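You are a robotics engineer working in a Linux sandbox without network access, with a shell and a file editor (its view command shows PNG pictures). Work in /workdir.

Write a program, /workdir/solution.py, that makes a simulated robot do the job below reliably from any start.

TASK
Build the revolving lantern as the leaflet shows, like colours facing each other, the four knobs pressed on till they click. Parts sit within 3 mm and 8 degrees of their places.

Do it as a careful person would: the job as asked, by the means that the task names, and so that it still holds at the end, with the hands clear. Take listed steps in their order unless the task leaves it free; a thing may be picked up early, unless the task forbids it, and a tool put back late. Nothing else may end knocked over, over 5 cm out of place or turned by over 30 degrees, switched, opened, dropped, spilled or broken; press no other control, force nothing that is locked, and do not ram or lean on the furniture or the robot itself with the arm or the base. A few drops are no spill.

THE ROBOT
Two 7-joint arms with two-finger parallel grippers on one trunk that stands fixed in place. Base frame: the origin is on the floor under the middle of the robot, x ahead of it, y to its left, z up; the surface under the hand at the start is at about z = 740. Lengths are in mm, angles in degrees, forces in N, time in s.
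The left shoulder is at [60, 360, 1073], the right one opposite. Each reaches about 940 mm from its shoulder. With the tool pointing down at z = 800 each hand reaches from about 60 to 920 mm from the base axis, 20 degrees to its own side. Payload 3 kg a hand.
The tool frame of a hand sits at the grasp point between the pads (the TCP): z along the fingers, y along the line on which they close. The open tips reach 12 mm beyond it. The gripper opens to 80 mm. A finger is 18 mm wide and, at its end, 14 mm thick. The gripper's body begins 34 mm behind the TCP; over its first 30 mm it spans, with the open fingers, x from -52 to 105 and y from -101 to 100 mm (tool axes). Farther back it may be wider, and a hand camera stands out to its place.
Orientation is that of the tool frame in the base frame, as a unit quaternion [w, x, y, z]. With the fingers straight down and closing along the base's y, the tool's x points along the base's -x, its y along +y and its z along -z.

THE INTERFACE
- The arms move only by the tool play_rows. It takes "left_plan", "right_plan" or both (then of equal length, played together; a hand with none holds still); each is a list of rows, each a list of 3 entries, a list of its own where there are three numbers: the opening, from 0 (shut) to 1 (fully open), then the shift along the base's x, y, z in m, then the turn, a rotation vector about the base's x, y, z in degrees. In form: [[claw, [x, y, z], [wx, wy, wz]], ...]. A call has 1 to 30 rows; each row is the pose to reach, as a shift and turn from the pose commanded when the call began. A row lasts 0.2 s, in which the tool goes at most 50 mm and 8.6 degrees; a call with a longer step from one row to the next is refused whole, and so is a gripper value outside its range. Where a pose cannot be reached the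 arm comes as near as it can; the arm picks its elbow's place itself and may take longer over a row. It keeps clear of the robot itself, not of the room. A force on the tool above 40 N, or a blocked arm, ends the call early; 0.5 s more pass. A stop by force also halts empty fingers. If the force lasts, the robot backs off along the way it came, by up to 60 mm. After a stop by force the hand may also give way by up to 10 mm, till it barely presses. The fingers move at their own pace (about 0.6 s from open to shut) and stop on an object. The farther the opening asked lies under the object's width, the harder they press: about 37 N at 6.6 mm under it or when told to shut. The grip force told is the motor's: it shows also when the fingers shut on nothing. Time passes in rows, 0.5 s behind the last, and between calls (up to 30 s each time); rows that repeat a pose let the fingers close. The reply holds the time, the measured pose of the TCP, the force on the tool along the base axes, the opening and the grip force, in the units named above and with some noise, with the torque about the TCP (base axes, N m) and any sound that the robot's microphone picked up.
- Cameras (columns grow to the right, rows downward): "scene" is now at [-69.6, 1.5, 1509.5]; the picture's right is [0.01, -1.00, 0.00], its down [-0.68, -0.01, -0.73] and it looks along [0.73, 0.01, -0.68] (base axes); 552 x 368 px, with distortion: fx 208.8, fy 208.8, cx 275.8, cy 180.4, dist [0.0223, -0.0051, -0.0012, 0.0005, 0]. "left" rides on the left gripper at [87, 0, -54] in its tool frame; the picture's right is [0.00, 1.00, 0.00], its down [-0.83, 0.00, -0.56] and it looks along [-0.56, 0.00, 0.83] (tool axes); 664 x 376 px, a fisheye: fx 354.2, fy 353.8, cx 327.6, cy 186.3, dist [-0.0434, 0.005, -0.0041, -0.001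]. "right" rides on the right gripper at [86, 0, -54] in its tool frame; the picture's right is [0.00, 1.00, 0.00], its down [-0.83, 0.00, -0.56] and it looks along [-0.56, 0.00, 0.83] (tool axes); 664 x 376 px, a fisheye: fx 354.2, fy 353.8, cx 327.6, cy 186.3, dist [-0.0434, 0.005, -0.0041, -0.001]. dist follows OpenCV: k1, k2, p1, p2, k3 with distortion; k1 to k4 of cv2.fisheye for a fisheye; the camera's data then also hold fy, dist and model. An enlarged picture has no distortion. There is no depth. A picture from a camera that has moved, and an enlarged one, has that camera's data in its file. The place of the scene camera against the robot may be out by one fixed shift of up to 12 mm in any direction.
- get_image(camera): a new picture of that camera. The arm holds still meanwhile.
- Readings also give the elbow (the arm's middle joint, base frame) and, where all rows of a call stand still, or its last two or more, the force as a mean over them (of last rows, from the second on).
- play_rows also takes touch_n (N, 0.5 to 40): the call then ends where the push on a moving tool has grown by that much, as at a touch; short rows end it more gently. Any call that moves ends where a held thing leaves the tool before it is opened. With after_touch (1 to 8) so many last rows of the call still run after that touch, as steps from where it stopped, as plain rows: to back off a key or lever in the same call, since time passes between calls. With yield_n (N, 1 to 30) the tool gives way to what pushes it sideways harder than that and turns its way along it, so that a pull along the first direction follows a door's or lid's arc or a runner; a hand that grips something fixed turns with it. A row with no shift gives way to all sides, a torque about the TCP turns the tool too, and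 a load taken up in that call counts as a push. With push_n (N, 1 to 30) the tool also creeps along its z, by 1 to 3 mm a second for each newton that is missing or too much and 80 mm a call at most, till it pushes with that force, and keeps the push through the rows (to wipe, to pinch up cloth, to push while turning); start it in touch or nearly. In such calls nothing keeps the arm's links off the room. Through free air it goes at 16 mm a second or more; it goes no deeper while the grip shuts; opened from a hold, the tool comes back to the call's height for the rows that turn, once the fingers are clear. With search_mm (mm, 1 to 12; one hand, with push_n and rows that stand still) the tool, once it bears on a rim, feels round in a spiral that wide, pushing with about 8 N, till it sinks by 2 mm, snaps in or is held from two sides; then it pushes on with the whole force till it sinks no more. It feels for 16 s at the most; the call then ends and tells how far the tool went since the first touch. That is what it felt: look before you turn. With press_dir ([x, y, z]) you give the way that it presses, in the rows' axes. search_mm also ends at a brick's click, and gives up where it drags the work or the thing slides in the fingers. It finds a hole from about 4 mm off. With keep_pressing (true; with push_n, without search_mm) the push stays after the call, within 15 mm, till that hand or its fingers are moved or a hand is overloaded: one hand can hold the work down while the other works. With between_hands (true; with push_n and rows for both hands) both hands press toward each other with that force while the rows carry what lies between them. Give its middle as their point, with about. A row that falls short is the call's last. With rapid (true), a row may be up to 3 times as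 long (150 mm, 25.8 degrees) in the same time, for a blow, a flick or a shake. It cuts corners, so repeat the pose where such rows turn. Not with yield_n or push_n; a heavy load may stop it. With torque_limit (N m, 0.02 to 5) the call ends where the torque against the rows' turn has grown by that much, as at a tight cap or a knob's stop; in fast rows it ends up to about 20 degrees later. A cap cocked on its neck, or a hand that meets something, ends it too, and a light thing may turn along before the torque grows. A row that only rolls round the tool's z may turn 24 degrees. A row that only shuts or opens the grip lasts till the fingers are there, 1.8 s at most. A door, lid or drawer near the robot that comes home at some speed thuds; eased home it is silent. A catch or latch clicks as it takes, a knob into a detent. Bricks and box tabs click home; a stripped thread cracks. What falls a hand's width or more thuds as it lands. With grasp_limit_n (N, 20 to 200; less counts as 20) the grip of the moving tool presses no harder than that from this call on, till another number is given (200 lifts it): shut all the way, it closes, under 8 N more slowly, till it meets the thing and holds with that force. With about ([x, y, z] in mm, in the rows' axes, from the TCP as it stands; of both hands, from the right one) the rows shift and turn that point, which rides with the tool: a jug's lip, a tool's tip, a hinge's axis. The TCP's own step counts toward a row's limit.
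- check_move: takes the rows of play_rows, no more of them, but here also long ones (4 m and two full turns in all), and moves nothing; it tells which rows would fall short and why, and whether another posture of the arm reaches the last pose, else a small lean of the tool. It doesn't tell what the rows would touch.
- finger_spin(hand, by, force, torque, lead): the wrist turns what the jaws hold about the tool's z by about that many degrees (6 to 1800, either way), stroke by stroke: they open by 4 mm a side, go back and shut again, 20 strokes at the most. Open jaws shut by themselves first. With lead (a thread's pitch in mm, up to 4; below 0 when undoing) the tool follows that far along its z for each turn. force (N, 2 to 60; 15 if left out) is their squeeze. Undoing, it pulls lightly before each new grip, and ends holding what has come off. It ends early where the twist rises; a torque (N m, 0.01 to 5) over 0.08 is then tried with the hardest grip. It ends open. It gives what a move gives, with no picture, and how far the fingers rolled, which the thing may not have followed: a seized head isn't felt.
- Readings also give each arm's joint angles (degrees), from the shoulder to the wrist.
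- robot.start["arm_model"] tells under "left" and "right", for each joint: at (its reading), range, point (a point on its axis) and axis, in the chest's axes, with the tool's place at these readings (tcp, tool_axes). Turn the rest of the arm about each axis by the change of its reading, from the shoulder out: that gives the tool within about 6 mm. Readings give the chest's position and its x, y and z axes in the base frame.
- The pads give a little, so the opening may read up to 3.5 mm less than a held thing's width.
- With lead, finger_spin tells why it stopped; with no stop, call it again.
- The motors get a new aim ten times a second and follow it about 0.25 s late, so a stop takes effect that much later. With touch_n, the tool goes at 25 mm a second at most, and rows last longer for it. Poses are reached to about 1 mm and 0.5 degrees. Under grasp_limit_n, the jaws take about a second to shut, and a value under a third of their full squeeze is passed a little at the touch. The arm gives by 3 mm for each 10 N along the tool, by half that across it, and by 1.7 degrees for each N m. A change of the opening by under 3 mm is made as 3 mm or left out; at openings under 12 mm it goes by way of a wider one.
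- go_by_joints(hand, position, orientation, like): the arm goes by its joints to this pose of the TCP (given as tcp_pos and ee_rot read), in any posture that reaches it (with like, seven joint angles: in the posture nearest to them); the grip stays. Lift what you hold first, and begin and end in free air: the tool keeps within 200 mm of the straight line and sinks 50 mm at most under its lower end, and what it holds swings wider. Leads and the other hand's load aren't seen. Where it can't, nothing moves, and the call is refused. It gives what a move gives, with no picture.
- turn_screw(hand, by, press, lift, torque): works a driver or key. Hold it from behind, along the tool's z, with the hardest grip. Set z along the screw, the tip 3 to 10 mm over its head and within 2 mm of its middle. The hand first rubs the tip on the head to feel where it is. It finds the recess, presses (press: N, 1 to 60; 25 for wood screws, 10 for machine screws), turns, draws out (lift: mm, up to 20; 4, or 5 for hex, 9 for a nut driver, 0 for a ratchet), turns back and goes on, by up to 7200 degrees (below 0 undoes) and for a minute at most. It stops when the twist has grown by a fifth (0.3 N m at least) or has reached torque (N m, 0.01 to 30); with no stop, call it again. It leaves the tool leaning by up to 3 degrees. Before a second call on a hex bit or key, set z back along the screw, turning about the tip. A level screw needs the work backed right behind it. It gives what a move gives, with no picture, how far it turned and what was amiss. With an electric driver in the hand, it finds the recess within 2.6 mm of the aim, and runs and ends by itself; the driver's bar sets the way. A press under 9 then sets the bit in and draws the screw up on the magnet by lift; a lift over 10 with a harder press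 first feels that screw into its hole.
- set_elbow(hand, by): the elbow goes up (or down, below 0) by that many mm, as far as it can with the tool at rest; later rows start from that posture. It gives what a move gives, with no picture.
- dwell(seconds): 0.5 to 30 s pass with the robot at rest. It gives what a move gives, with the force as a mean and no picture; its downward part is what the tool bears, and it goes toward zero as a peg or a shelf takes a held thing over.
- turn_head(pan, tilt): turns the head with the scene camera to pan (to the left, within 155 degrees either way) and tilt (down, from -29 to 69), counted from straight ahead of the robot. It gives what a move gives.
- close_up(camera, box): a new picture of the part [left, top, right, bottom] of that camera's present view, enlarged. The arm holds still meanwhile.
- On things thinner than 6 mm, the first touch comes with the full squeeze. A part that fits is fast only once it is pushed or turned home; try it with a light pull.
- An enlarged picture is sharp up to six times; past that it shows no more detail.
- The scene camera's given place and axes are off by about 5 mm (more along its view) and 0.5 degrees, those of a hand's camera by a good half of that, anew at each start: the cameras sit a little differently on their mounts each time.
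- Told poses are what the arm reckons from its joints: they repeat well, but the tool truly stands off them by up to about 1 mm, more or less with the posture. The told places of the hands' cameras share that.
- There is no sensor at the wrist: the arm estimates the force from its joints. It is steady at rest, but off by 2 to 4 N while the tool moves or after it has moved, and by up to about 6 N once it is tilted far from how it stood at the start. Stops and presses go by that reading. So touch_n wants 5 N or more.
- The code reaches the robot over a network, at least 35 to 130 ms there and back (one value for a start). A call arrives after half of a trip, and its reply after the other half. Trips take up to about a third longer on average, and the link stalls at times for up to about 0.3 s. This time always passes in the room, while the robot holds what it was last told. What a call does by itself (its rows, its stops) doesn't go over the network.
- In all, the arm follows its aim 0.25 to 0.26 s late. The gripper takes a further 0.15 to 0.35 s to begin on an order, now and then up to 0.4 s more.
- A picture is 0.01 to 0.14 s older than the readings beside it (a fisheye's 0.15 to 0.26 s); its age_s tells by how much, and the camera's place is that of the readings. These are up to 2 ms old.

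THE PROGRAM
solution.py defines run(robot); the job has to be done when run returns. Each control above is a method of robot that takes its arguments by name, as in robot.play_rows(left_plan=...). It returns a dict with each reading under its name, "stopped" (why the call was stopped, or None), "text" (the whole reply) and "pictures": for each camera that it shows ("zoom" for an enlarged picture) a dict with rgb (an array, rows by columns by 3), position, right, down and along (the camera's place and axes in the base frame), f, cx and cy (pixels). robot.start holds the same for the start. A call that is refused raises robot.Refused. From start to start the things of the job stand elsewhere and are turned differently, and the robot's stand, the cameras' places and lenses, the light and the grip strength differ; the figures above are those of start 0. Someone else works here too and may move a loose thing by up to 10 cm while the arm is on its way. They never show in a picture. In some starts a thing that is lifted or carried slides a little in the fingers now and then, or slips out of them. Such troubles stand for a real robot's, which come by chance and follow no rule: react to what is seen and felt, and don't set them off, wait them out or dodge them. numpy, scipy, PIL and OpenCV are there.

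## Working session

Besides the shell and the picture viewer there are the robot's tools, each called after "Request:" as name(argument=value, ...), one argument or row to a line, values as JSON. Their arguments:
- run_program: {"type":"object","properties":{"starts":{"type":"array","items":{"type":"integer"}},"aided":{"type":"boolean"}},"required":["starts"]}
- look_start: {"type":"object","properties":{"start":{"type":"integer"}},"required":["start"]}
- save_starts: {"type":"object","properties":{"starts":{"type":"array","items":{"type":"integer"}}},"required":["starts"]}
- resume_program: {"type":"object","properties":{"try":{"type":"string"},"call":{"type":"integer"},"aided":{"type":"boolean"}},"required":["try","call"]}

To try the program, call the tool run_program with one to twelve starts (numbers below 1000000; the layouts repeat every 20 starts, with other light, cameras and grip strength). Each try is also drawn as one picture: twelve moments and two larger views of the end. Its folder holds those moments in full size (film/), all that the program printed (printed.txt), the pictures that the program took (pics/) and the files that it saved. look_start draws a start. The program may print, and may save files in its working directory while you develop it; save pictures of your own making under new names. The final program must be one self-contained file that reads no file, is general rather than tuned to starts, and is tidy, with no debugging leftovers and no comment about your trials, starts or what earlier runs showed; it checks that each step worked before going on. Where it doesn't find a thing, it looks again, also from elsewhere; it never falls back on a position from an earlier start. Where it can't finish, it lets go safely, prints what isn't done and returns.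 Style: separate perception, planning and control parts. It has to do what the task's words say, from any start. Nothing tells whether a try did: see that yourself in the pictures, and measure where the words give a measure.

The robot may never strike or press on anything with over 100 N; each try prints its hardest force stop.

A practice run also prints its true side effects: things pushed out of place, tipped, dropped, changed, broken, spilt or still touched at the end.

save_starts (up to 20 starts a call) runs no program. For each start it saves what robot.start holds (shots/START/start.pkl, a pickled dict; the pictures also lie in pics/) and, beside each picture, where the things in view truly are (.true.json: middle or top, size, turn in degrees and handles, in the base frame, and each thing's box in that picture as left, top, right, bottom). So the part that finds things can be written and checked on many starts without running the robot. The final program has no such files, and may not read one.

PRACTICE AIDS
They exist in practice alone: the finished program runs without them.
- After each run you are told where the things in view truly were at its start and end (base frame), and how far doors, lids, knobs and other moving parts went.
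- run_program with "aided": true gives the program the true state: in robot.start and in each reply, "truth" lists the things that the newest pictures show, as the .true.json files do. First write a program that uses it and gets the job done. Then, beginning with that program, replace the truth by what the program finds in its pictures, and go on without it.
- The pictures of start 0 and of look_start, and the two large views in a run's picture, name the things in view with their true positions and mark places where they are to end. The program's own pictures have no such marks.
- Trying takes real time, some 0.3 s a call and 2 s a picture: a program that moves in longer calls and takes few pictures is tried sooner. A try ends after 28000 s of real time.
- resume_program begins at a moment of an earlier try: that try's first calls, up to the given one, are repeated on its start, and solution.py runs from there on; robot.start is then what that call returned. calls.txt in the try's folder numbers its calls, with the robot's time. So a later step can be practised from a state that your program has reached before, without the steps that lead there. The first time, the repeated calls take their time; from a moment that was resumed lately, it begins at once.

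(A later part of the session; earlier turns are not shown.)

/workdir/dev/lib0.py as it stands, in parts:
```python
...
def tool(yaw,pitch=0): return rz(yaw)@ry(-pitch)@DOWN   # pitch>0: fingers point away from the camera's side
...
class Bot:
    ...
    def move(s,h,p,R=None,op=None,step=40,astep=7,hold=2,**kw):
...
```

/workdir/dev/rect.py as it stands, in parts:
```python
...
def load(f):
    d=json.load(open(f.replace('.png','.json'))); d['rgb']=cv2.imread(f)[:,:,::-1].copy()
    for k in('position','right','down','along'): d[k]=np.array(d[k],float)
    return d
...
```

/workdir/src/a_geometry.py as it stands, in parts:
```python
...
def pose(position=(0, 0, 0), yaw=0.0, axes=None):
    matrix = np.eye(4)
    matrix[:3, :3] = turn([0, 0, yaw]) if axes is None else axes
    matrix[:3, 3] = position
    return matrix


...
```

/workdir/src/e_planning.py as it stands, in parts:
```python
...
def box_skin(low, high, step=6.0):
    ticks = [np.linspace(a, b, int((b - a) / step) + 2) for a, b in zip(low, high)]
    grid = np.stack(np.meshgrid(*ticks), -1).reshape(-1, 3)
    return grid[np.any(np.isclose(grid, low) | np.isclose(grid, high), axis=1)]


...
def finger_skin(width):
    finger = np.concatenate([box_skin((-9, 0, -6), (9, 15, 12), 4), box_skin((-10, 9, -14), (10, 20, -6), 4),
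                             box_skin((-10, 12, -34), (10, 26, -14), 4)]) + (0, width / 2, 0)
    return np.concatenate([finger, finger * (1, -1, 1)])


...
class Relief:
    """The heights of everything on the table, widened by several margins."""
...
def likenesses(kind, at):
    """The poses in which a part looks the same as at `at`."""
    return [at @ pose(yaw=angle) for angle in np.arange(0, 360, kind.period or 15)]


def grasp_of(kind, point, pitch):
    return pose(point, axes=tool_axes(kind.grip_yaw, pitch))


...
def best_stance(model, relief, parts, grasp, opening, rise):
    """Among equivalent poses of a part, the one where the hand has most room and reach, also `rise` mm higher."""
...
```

```bash
cd /workdir; python3 - <<'E'
s=open('src/e_planning.py').read()
old=s[s.index("    finger = np.concatenate"):s.index("    return np.concatenate([finger, finger")]
new='''    finger = box_skin((-9.5, 0, -34), (9.5, 14.5, 12), 4)
    finger[:, 1] += width / 2 + np.interp(-finger[:, 2], (6, 23), (0, 11.5))
'''
open('src/e_planning.py','w').write(s.replace(old,new))
E
cat > dev/feas2.py <<'E'
exec(open('dev/feas.py').read().split("if __name__")[0])
import sys
def step_ease(B,i,side,pitches,rise):
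    kind,seat=LEAFLET[i]
    R=Relief([(BASE.mesh,B)]+[(k.mesh,B@s) for k,s in LEAFLET[:i]])
    return np.array([max(best_stance(M[side],R,likenesses(kind,B@seat),grasp_of(kind,g,p),kind.width+8,rise).ease for g in kind.grips[:(3 if 'panel' in kind.name else 1)]) for p in pitches]).clip(-1)
for x,y,a in eval(sys.argv[1]):
    B=pose((x,y,740),a)
    print((x,y,a),'light',min(step_ease(B,i,'left',(0,8),150).max() for i in(0,1)).round(1),'spin',step_ease(B,2,'left',(15,25,30,35,40),90),'wheel',step_ease(B,3,'left',(0,15),110).max().round(1),
      'post',np.min([step_ease(B,i,'left',(25,30),150) for i in(4,5,6,7)],0),'panel',np.min([step_ease(B,i,'right',(15,30,35),125) for i in(8,9,10,11)],0),'top',step_ease(B,12,'right',(0,20),35),
      'knob',np.array([max(step_ease(B,i,s,(0,20,30),30).max() for s in('left','right')) for i in(13,14)]),flush=True)
E
export OMP_NUM_THREADS=1 OPENBLAS_NUM_THREADS=1
(python3 dev/feas2.py "[(x,y,a) for x,y in((690,0),(720,0)) for a in(-30,-15,0,15,30,45)]" > /tmp/f1 &
python3 dev/feas2.py "[(x,y,a) for x,y in((720,40),(750,20)) for a in(-30,-15,0,15,30,45)]" > /tmp/f2; wait); sleep 3; cat /tmp/f1 /tmp/f2
```

```text
(690, 0, -30) light 0.1 spin [ 1.   0.4 -0.3 -0.3 -0.3] wheel 0.6 post [-0.3 -0.3] panel [1.  0.5 0.1] top [1. 1.] knob [0.2 0.6]
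(690, 0, -15) light 0.1 spin [ 1.   0.3 -0.3 -0.3 -0.3] wheel 0.6 post [-0.3 -0.3] panel [1.  0.5 0.3] top [1. 1.] knob [0.6 0.6]
(690, 0, 0) light 0.1 spin [ 1.   0.3 -0.3 -0.3 -0.3] wheel 0.6 post [-0.3 -0.3] panel [1.  0.5 0.3] top [1. 1.] knob [0.6 0.6]
(690, 0, 15) light -0.1 spin [ 1.   0.3 -0.3 -0.3 -0.3] wheel 0.6 post [-0.3 -0.3] panel [0.7 0.5 0.3] top [1. 1.] knob [0.6 0.6]
(690, 0, 30) light 0.1 spin [ 1.   0.3 -0.3 -0.3 -0.3] wheel 0.6 post [-0.3 -0.3] panel [-1. -1. -1.] top [1. 1.] knob [0.6 0.2]
(690, 0, 45) light 0.1 spin [ 1.   0.3 -0.3 -0.3 -0.3] wheel 0.6 post [-0.3 -0.3] panel [0.7 0.5 0.3] top [1. 1.] knob [0.6 0.1]
(720, 0, -30) light 0.1 spin [ 1.   0.4 -0.3 -0.3 -0.3] wheel 0.6 post [-0.3 -0.3] panel [0.7 0.5 0.1] top [1. 1.] knob [0.1 0.6]
(720, 0, -15) light 0.1 spin [ 1.   0.4 -0.3 -0.3 -0.3] wheel 0.6 post [-0.3 -0.3] panel [1.  0.5 0.3] top [1. 1.] knob [0.1 0.6]
(720, 0, 0) light 0.1 spin [ 1.   0.3 -0.3 -0.3 -0.3] wheel 0.6 post [-0.3 -0.3] panel [0.5 0.5 0.3] top [1. 1.] knob [0.6 0.6]
(720, 0, 15) light -0.1 spin [ 1.   0.3 -0.3 -0.3 -0.3] wheel 0.6 post [-0.3 -0.3] panel [-1. -1. -1.] top [1. 1.] knob [0.6 0.1]
(720, 0, 30) light 0.1 spin [ 1.   0.3 -0.3 -0.3 -0.3] wheel 0.6 post [-0.3 -0.3] panel [-1. -1. -1.] top [1. 1.] knob [0.6 0.1]
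(720, 0, 45) light 0.1 spin [ 1.   0.3 -0.3 -0.3 -0.3] wheel 0.6 post [-0.3 -0.3] panel [-1.  -0.3  0.1] top [1. 1.] knob [0.6 0.1]
(720, 40, -30) light 0.1 spin [ 1.   0.4 -0.3 -0.3 -0.3] wheel 1.0 post [-0.3 -0.3] panel [-1.   0.2  0.3] top [1. 1.] knob [0.1 0.6]
(720, 40, -15) light 0.1 spin [ 1.   0.4 -0.3 -0.3 -0.3] wheel 1.0 post [-0.3 -0.3] panel [0.7 0.5 0.3] top [1. 1.] knob [0.4 0.6]
(720, 40, 0) light 0.1 spin [ 1.   0.1 -0.3 -0.3 -0.3] wheel 0.6 post [-0.3 -0.3] panel [-1.   0.4  0.3] top [0.9 1. ] knob [0.6 0.1]
(720, 40, 15) light -0.1 spin [ 1.   0.3 -0.3 -0.3 -0.3] wheel 1.0 post [-0.3 -0.3] panel [-1. -1. -1.] top [0.9 1. ] knob [0.6 0.1]
(720, 40, 30) light 0.1 spin [ 1.   0.3 -0.3 -0.3 -0.3] wheel 1.0 post [-0.3 -0.3] panel [-1. -1. -1.] top [0.9 0.9] knob [0.6 0.1]
(720, 40, 45) light 0.1 spin [ 1.   0.3 -0.3 -0.3 -0.3] wheel 1.0 post [-0.3 -0.3] panel [-1. -1. -1.] top [0.9 1. ] knob [0.6 0.1]
(750, 20, -30) light 0.1 spin [ 1.   0.4 -0.3 -0.3 -0.3] wheel 0.6 post [-0.3 -0.3] panel [-1.  -0.3 -0. ] top [0.4 1. ] knob [0.1 0.6]
(750, 20, -15) light 0.1 spin [ 1.   0.4 -0.3 -0.3 -0.3] wheel 0.6 post [-0.3 -0.3] panel [0.1 0.5 0.3] top [0.4 1. ] knob [0.1 0.1]
(750, 20, 0) light 0.1 spin [ 1.   0.3 -0.3 -0.3 -0.3] wheel 0.6 post [-0.3 -0.3] panel [-1.  -1.  -0.3] top [0.3 1. ] knob [0.1 0.1]
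(750, 20, 15) light -0.1 spin [ 1.   0.3 -0.3 -0.3 -0.3] wheel 0.6 post [-1.  -0.3] panel [-1. -1. -1.] top [0.3 0.9] knob [0.6 0.1]
(750, 20, 30) light 0.0 spin [ 1.   0.3 -0.3 -0.3 -0.3] wheel 0.6 post [-1.  -0.3] panel [-1. -1. -1.] top [0.3 0.3] knob [0.6 0.1]
(750, 20, 45) light 0.1 spin [ 1.   0.3 -0.3 -0.3 -0.3] wheel 0.6 post [-0.3 -0.3] panel [-1. -1. -1.] top [0.3 1. ] knob [0.6 0.1]
```

```bash
cd /workdir
python3 - <<'E'
import sys; sys.path.insert(0,'dev')
from rect import *
A=load('runs/003_start0/pics/003_zoom.png');B=load('runs/003_start0/pics/006_zoom.png')
def ray(d,x,y):
    x,y=663-x,663-y; return d['position'],d['along']+(x-d['cx'])/d['f']*d['right']+(y-d['cy'])/d['f']*d['down']
def lev(d,x,y):
    o,r=ray(d,x,y); return o+r*(740-o[2])/r[2]
print(lev(B,54,538),lev(B,621,527))
o1,r1=ray(A,584,258);o2,r2=ray(B,572,174)
t=np.linalg.lstsq(np.c_[r1,-r2],o2-o1,rcond=None)[0];print(o1+t[0]*r1,o2+t[1]*r2)
E
cat > dev/e5.py <<'E'
def run(robot):
    b=Bot(robot)
    for h,y in(('left',540),('right',-520)):
        b.move(h,[430,y,1080],tool(0,0))
    robot.turn_head(pan=4,tilt=42)
    r=robot.get_image(camera='scene');p=r['pictures']['scene']
    C=np.array([p['right'],p['down'],p['along']]).T
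    def px(P):
        v=(np.array(P,float)-p['position'])@C; return np.array([p['cx'],p['cy']])+p['f']*v[...,:2]/v[...,2:]
    u=px([[x,y,z] for x,z in((480,740),(1000,900)) for y in(-430,540)])
    lo,hi=u.min(0),u.max(0)
    for i in range(2):
        w=(hi[0]-lo[0])/2
        robot.close_up(camera='scene',box=[float(v) for v in(lo[0]+i*w-2,lo[1],lo[0]+(i+1)*w+2,hi[1])])
E
sed 's/^        print(h,.*$//' dev/lib0.py > /tmp/l.py; cat /tmp/l.py dev/e5.py > solution.py
```

```text
[979.32624259 207.31888977 740.        ] [ 997.54589177 -220.10059753  740.        ]
[1138.58795644 -210.67228643 1003.57594747] [1138.80832998 -210.13891753 1003.92844245]
```

Request:
run_program(
  starts=[2,5,7,11,17,19],
)

```text
start 2: the program ran to its end; ended at 6 s after 6 calls; force stops 0; side effects: none; picture: runs/007_start2/film.png
truly, at the start (base frame, mm): lantern base middle [741.0, 18.0, 824.0], turned -112.0 degrees; lantern post middle [840.0, 472.0, 814.0], turned -75.0 degrees; lantern panel middle [862.0, -174.0, 808.0], turned -12.0 degrees; lantern post middle [855.0, 420.0, 814.0], turned -75.0 degrees; lantern panel middle [851.0, -224.0, 808.0], turned -12.0 degrees; lantern post middle [869.0, 368.0, 814.0], turned -75.0 degrees; lantern panel middle [842.0, -268.0, 808.0], turned -12.0 degrees; lantern post middle [883.0, 316.0, 814.0], turned -75.0 degrees; lantern panel middle [831.0, -318.0, 808.0], turned -12.0 degrees; tea light middle [573.0, 186.0, 757.0], turned -112.0 degrees; tea light middle [615.0, 296.0, 757.0], turned -113.0 degrees; lantern spindle middle [897.0, 264.0, 798.0], turned -75.0 degrees; shadow wheel middle [718.0, 282.0, 771.0], turned -83.0 degrees; lantern top middle [643.0, -249.0, 762.0], turned -109.0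 degrees; lantern knob middle [575.0, 122.0, 751.0], turned -78.0 degrees; lantern knob middle [625.0, 202.0, 751.0], turned -103.0 degrees
truly, at the end (base frame, mm): lantern base middle [741.0, 18.0, 824.0], turned -112.0 degrees; lantern post middle [840.0, 472.0, 814.0], turned -75.0 degrees; lantern panel middle [862.0, -174.0, 808.0], turned -12.0 degrees; lantern post middle [855.0, 420.0, 814.0], turned -75.0 degrees; lantern panel middle [851.0, -224.0, 808.0], turned -12.0 degrees; lantern post middle [869.0, 368.0, 814.0], turned -75.0 degrees; lantern panel middle [842.0, -268.0, 808.0], turned -12.0 degrees; lantern post middle [883.0, 316.0, 814.0], turned -75.0 degrees; lantern panel middle [831.0, -318.0, 808.0], turned -12.0 degrees; tea light middle [573.0, 186.0, 757.0], turned -112.0 degrees; tea light middle [615.0, 296.0, 757.0], turned -113.0 degrees; lantern spindle middle [897.0, 264.0, 798.0], turned -75.0 degrees; shadow wheel middle [718.0, 282.0, 771.0], turned -83.0 degrees; lantern top middle [643.0, -249.0, 762.0], turned -109.0 degrees; lantern knob middle [575.0, 122.0, 751.0], turned -78.0 degrees; lantern knob middle [625.0, 202.0, 751.0], turned -103.0 degrees

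start 5: the program ran to its end; ended at 7 s after 6 calls; force stops 0; side effects: none; picture: runs/007_start5/film.png
truly, at the start (base frame, mm): lantern base middle [793.0, 68.0, 824.0], turned -76.0 degrees; lantern post middle [821.0, 469.0, 814.0], turned -76.0 degrees; lantern panel middle [810.0, -106.0, 808.0], turned 31.0 degrees; lantern post middle [834.0, 416.0, 814.0], turned -76.0 degrees; lantern panel middle [836.0, -150.0, 808.0], turned 31.0 degrees; lantern post middle [847.0, 364.0, 814.0], turned -76.0 degrees; lantern panel middle [859.0, -189.0, 808.0], turned 31.0 degrees; lantern post middle [861.0, 312.0, 814.0], turned -76.0 degrees; lantern panel middle [885.0, -233.0, 808.0], turned 31.0 degrees; tea light middle [610.0, 269.0, 757.0], turned -129.0 degrees; tea light middle [613.0, 379.0, 757.0], turned -70.0 degrees; lantern spindle middle [874.0, 260.0, 798.0], turned -76.0 degrees; shadow wheel middle [721.0, 299.0, 771.0], turned -87.0 degrees; lantern top middle [638.0, -197.0, 762.0], turned -103.0 degrees; lantern knob middle [596.0, 145.0, 751.0], turned -88.0 degrees; lantern knob middle [559.0, 143.0, 751.0], turned -102.0 degrees
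truly, at the end (base frame, mm): lantern base middle [793.0, 68.0, 824.0], turned -76.0 degrees; lantern post middle [821.0, 469.0, 814.0], turned -76.0 degrees; lantern panel middle [810.0, -106.0, 808.0], turned 31.0 degrees; lantern post middle [834.0, 416.0, 814.0], turned -76.0 degrees; lantern panel middle [836.0, -150.0, 808.0], turned 31.0 degrees; lantern post middle [847.0, 364.0, 814.0], turned -76.0 degrees; lantern panel middle [859.0, -189.0, 808.0], turned 31.0 degrees; lantern post middle [861.0, 312.0, 814.0], turned -76.0 degrees; lantern panel middle [885.0, -233.0, 808.0], turned 31.0 degrees; tea light middle [610.0, 269.0, 757.0], turned -129.0 degrees; tea light middle [613.0, 379.0, 757.0], turned -70.0 degrees; lantern spindle middle [874.0, 260.0, 798.0], turned -76.0 degrees; shadow wheel middle [721.0, 299.0, 771.0], turned -87.0 degrees; lantern top middle [638.0, -197.0, 762.0], turned -103.0 degrees; lantern knob middle [596.0, 145.0, 751.0], turned -88.0 degrees; lantern knob middle [559.0, 143.0, 751.0], turned -102.0 degrees

start 7: the program ran to its end; ended at 7 s after 6 calls; force stops 0; side effects: none; picture: runs/007_start7/film.png
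truly, at the start (base frame, mm): lantern base middle [741.0, 77.0, 824.0], turned -81.0 degrees; lantern post middle [824.0, 459.0, 814.0], turned -84.0 degrees; lantern panel middle [827.0, -159.0, 808.0], turned 4.0 degrees; lantern post middle [829.0, 405.0, 814.0], turned -84.0 degrees; lantern panel middle [832.0, -210.0, 808.0], turned 4.0 degrees; lantern post middle [834.0, 352.0, 814.0], turned -84.0 degrees; lantern panel middle [835.0, -255.0, 808.0], turned 4.0 degrees; lantern post middle [839.0, 298.0, 814.0], turned -84.0 degrees; lantern panel middle [839.0, -306.0, 808.0], turned 4.0 degrees; tea light middle [555.0, 212.0, 757.0], turned -92.0 degrees; tea light middle [630.0, 238.0, 757.0], turned -93.0 degrees; lantern spindle middle [844.0, 244.0, 798.0], turned -84.0 degrees; shadow wheel middle [718.0, 271.0, 771.0], turned -95.0 degrees; lantern top middle [664.0, -255.0, 762.0], turned -84.0 degrees; lantern knob middle [609.0, 180.0, 751.0], turned -67.0 degrees; lantern knob middle [563.0, 127.0, 751.0], turned -120.0 degrees
truly, at the end (base frame, mm): lantern base middle [741.0, 77.0, 824.0], turned -81.0 degrees; lantern post middle [824.0, 459.0, 814.0], turned -84.0 degrees; lantern panel middle [827.0, -159.0, 808.0], turned 4.0 degrees; lantern post middle [829.0, 405.0, 814.0], turned -84.0 degrees; lantern panel middle [832.0, -210.0, 808.0], turned 4.0 degrees; lantern post middle [834.0, 352.0, 814.0], turned -84.0 degrees; lantern panel middle [835.0, -255.0, 808.0], turned 4.0 degrees; lantern post middle [839.0, 298.0, 814.0], turned -84.0 degrees; lantern panel middle [839.0, -306.0, 808.0], turned 4.0 degrees; tea light middle [555.0, 212.0, 757.0], turned -92.0 degrees; tea light middle [630.0, 238.0, 757.0], turned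 -93.0 degrees; lantern spindle middle [844.0, 244.0, 798.0], turned -84.0 degrees; shadow wheel middle [718.0, 271.0, 771.0], turned -95.0 degrees; lantern top middle [664.0, -255.0, 762.0], turned -84.0 degrees; lantern knob middle [609.0, 180.0, 751.0], turned -67.0 degrees; lantern knob middle [563.0, 127.0, 751.0], turned -120.0 degrees

start 11: the program ran to its end; ended at 7 s after 6 calls; force stops 0; side effects: none; picture: runs/007_start11/film.png
truly, at the start (base frame, mm): lantern base middle [740.0, 22.0, 824.0], turned -126.0 degrees; lantern post middle [850.0, 432.0, 814.0], turned -93.0 degrees; lantern panel middle [829.0, -148.0, 808.0], turned 9.0 degrees; lantern post middle [847.0, 378.0, 814.0], turned -93.0 degrees; lantern panel middle [837.0, -199.0, 808.0], turned 9.0 degrees; lantern post middle [844.0, 324.0, 814.0], turned -93.0 degrees; lantern panel middle [844.0, -243.0, 808.0], turned 9.0 degrees; lantern post middle [841.0, 270.0, 814.0], turned -93.0 degrees; lantern panel middle [853.0, -294.0, 808.0], turned 9.0 degrees; tea light middle [631.0, 250.0, 757.0], turned -121.0 degrees; tea light middle [597.0, 348.0, 757.0], turned -56.0 degrees; lantern spindle middle [838.0, 216.0, 798.0], turned -93.0 degrees; shadow wheel middle [747.0, 246.0, 771.0], turned -93.0 degrees; lantern top middle [643.0, -214.0, 762.0], turned -76.0 degrees; lantern knob middle [603.0, 174.0, 751.0], turned -85.0 degrees; lantern knob middle [567.0, 107.0, 751.0], turned -52.0 degrees
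truly, at the end (base frame, mm): lantern base middle [740.0, 22.0, 824.0], turned -126.0 degrees; lantern post middle [850.0, 432.0, 814.0], turned -93.0 degrees; lantern panel middle [829.0, -148.0, 808.0], turned 9.0 degrees; lantern post middle [847.0, 378.0, 814.0], turned -93.0 degrees; lantern panel middle [837.0, -199.0, 808.0], turned 9.0 degrees; lantern post middle [844.0, 324.0, 814.0], turned -93.0 degrees; lantern panel middle [844.0, -243.0, 808.0], turned 9.0 degrees; lantern post middle [841.0, 270.0, 814.0], turned -93.0 degrees; lantern panel middle [853.0, -294.0, 808.0], turned 9.0 degrees; tea light middle [631.0, 250.0, 757.0], turned -121.0 degrees; tea light middle [597.0, 348.0, 757.0], turned -56.0 degrees; lantern spindle middle [838.0, 216.0, 798.0], turned -93.0 degrees; shadow wheel middle [747.0, 246.0, 771.0], turned -93.0 degrees; lantern top middle [643.0, -214.0, 762.0], turned -76.0 degrees; lantern knob middle [603.0, 174.0, 751.0], turned -85.0 degrees; lantern knob middle [567.0, 107.0, 751.0], turned -52.0 degrees

start 17: the program ran to its end; ended at 5 s after 6 calls; force stops 0; side effects: none; picture: runs/007_start17/film.png
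truly, at the start (base frame, mm): lantern base middle [753.0, 12.0, 824.0], turned -96.0 degrees; lantern post middle [848.0, 417.0, 814.0], turned -76.0 degrees; lantern panel middle [830.0, -163.0, 808.0], turned 11.0 degrees; lantern post middle [861.0, 364.0, 814.0], turned -76.0 degrees; lantern panel middle [840.0, -213.0, 808.0], turned 11.0 degrees; lantern post middle [875.0, 312.0, 814.0], turned -76.0 degrees; lantern panel middle [849.0, -257.0, 808.0], turned 11.0 degrees; lantern post middle [888.0, 259.0, 814.0], turned -76.0 degrees; lantern panel middle [859.0, -308.0, 808.0], turned 11.0 degrees; tea light middle [622.0, 202.0, 757.0], turned -62.0 degrees; tea light middle [640.0, 293.0, 757.0], turned -118.0 degrees; lantern spindle middle [901.0, 207.0, 798.0], turned -76.0 degrees; shadow wheel middle [756.0, 287.0, 771.0], turned -89.0 degrees; lantern top middle [642.0, -246.0, 762.0], turned -112.0 degrees; lantern knob middle [661.0, 151.0, 751.0], turned -64.0 degrees; lantern knob middle [619.0, 67.0, 751.0], turned -102.0 degrees
truly, at the end (base frame, mm): lantern base middle [753.0, 12.0, 824.0], turned -96.0 degrees; lantern post middle [848.0, 417.0, 814.0], turned -76.0 degrees; lantern panel middle [830.0, -163.0, 808.0], turned 11.0 degrees; lantern post middle [861.0, 364.0, 814.0], turned -76.0 degrees; lantern panel middle [840.0, -213.0, 808.0], turned 11.0 degrees; lantern post middle [875.0, 312.0, 814.0], turned -76.0 degrees; lantern panel middle [849.0, -257.0, 808.0], turned 11.0 degrees; lantern post middle [888.0, 259.0, 814.0], turned -76.0 degrees; lantern panel middle [859.0, -308.0, 808.0], turned 11.0 degrees; tea light middle [622.0, 202.0, 757.0], turned -62.0 degrees; tea light middle [640.0, 293.0, 757.0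], turned -118.0 degrees; lantern spindle middle [901.0, 207.0, 798.0], turned -76.0 degrees; shadow wheel middle [756.0, 287.0, 771.0], turned -89.0 degrees; lantern top middle [642.0, -246.0, 762.0], turned -112.0 degrees; lantern knob middle [661.0, 151.0, 751.0], turned -64.0 degrees; lantern knob middle [619.0, 67.0, 751.0], turned -102.0 degrees

start 19: the program ran to its end; ended at 5 s after 6 calls; force stops 0; side effects: none; picture: runs/007_start19/film.png
truly, at the start (base frame, mm): lantern base middle [751.0, 20.0, 824.0], turned -58.0 degrees; lantern post middle [849.0, 478.0, 814.0], turned -91.0 degrees; lantern panel middle [818.0, -164.0, 808.0], turned 3.0 degrees; lantern post middle [848.0, 424.0, 814.0], turned -91.0 degrees; lantern panel middle [821.0, -215.0, 808.0], turned 3.0 degrees; lantern post middle [846.0, 370.0, 814.0], turned -91.0 degrees; lantern panel middle [823.0, -259.0, 808.0], turned 3.0 degrees; lantern post middle [845.0, 316.0, 814.0], turned -91.0 degrees; lantern panel middle [825.0, -311.0, 808.0], turned 3.0 degrees; tea light middle [568.0, 158.0, 757.0], turned -109.0 degrees; tea light middle [573.0, 347.0, 757.0], turned -56.0 degrees; lantern spindle middle [844.0, 262.0, 798.0], turned -91.0 degrees; shadow wheel middle [760.0, 298.0, 771.0], turned -90.0 degrees; lantern top middle [648.0, -207.0, 762.0], turned -85.0 degrees; lantern knob middle [627.0, 194.0, 751.0], turned -114.0 degrees; lantern knob middle [685.0, 172.0, 751.0], turned -116.0 degrees
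truly, at the end (base frame, mm): lantern base middle [751.0, 20.0, 824.0], turned -58.0 degrees; lantern post middle [849.0, 478.0, 814.0], turned -91.0 degrees; lantern panel middle [818.0, -164.0, 808.0], turned 3.0 degrees; lantern post middle [848.0, 424.0, 814.0], turned -91.0 degrees; lantern panel middle [821.0, -215.0, 808.0], turned 3.0 degrees; lantern post middle [846.0, 370.0, 814.0], turned -91.0 degrees; lantern panel middle [823.0, -259.0, 808.0], turned 3.0 degrees; lantern post middle [845.0, 316.0, 814.0], turned -91.0 degrees; lantern panel middle [825.0, -311.0, 808.0], turned 3.0 degrees; tea light middle [568.0, 158.0, 757.0], turned -109.0 degrees; tea light middle [573.0, 347.0, 757.0], turned -56.0 degrees; lantern spindle middle [844.0, 262.0, 798.0], turned -91.0 degrees; shadow wheel middle [760.0, 298.0, 771.0], turned -90.0 degrees; lantern top middle [648.0, -207.0, 762.0], turned -85.0 degrees; lantern knob middle [627.0, 194.0, 751.0], turned -114.0 degrees; lantern knob middle [685.0, 172.0, 751.0], turned -116.0 degrees
```

```bash
cd /workdir && ls -la . src dev && wc -l src/*.py dev/*.py
```

```text
.:
total 48
drwxr-xr-x  8 agent agent 4096 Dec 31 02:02 .
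drwxr-xr-x 22 root  root  4096 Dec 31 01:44 ..
drwxr-xr-x  2 agent agent 4096 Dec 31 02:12 dev
-rw-r--r--  1 agent agent  659 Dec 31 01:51 mont.py
drwxr-xr-x  2 agent agent 4096 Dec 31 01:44 pics
drwxr-xr-x 14 agent agent 4096 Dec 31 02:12 runs
drwxr-xr-x 22 agent agent 4096 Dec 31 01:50 shots
-rw-r--r--  1 agent agent  442 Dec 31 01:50 show_truth.py
-rw-r--r--  1 agent agent 3455 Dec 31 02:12 solution.py
drwxr-xr-x  2 agent agent 4096 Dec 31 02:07 src
drwxr-xr-x  3 agent agent 4096 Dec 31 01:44 start0

dev:
total 60
drwxr-xr-x 2 agent agent 4096 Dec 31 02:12 .
drwxr-xr-x 8 agent agent 4096 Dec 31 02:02 ..
-rw-r--r-- 1 agent agent 6136 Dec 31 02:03 dims.py
-rw-r--r-- 1 agent agent  654 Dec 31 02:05 dims2.py
-rw-r--r-- 1 agent agent 1201 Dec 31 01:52 e1.py
-rw-r--r-- 1 agent agent  859 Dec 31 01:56 e2.py
-rw-r--r-- 1 agent agent 2324 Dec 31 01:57 e3.py
-rw-r--r-- 1 agent agent 1949 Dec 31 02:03 e4.py
-rw-r--r-- 1 agent agent  646 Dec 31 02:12 e5.py
-rw-r--r-- 1 agent agent 1505 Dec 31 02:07 feas.py
-rw-r--r-- 1 agent agent  968 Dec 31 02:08 feas2.py
-rw-r--r-- 1 agent agent 2977 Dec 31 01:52 lib0.py
-rw-r--r-- 1 agent agent  338 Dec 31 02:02 mat.py
-rw-r--r-- 1 agent agent 1563 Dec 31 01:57 rect.py

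src:
total 52
drwxr-xr-x 2 agent agent  4096 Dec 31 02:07 .
drwxr-xr-x 8 agent agent  4096 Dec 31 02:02 ..
-rw-r--r-- 1 agent agent  4806 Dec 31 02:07 a_geometry.py
-rw-r--r-- 1 agent agent  6707 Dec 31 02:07 b_parts.py
-rw-r--r-- 1 agent agent 13548 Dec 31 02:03 c_vision.py
-rw-r--r-- 1 agent agent  8287 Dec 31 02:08 e_planning.py
  133 src/a_geometry.py
  131 src/b_parts.py
  258 src/c_vision.py
  167 src/e_planning.py
   83 dev/dims.py
    9 dev/dims2.py
   32 dev/e1.py
   24 dev/e2.py
   39 dev/e3.py
   25 dev/e4.py
   14 dev/e5.py
   24 dev/feas.py
   11 dev/feas2.py
   56 dev/lib0.py
    4 dev/mat.py
   24 dev/rect.py
 1034 total
```

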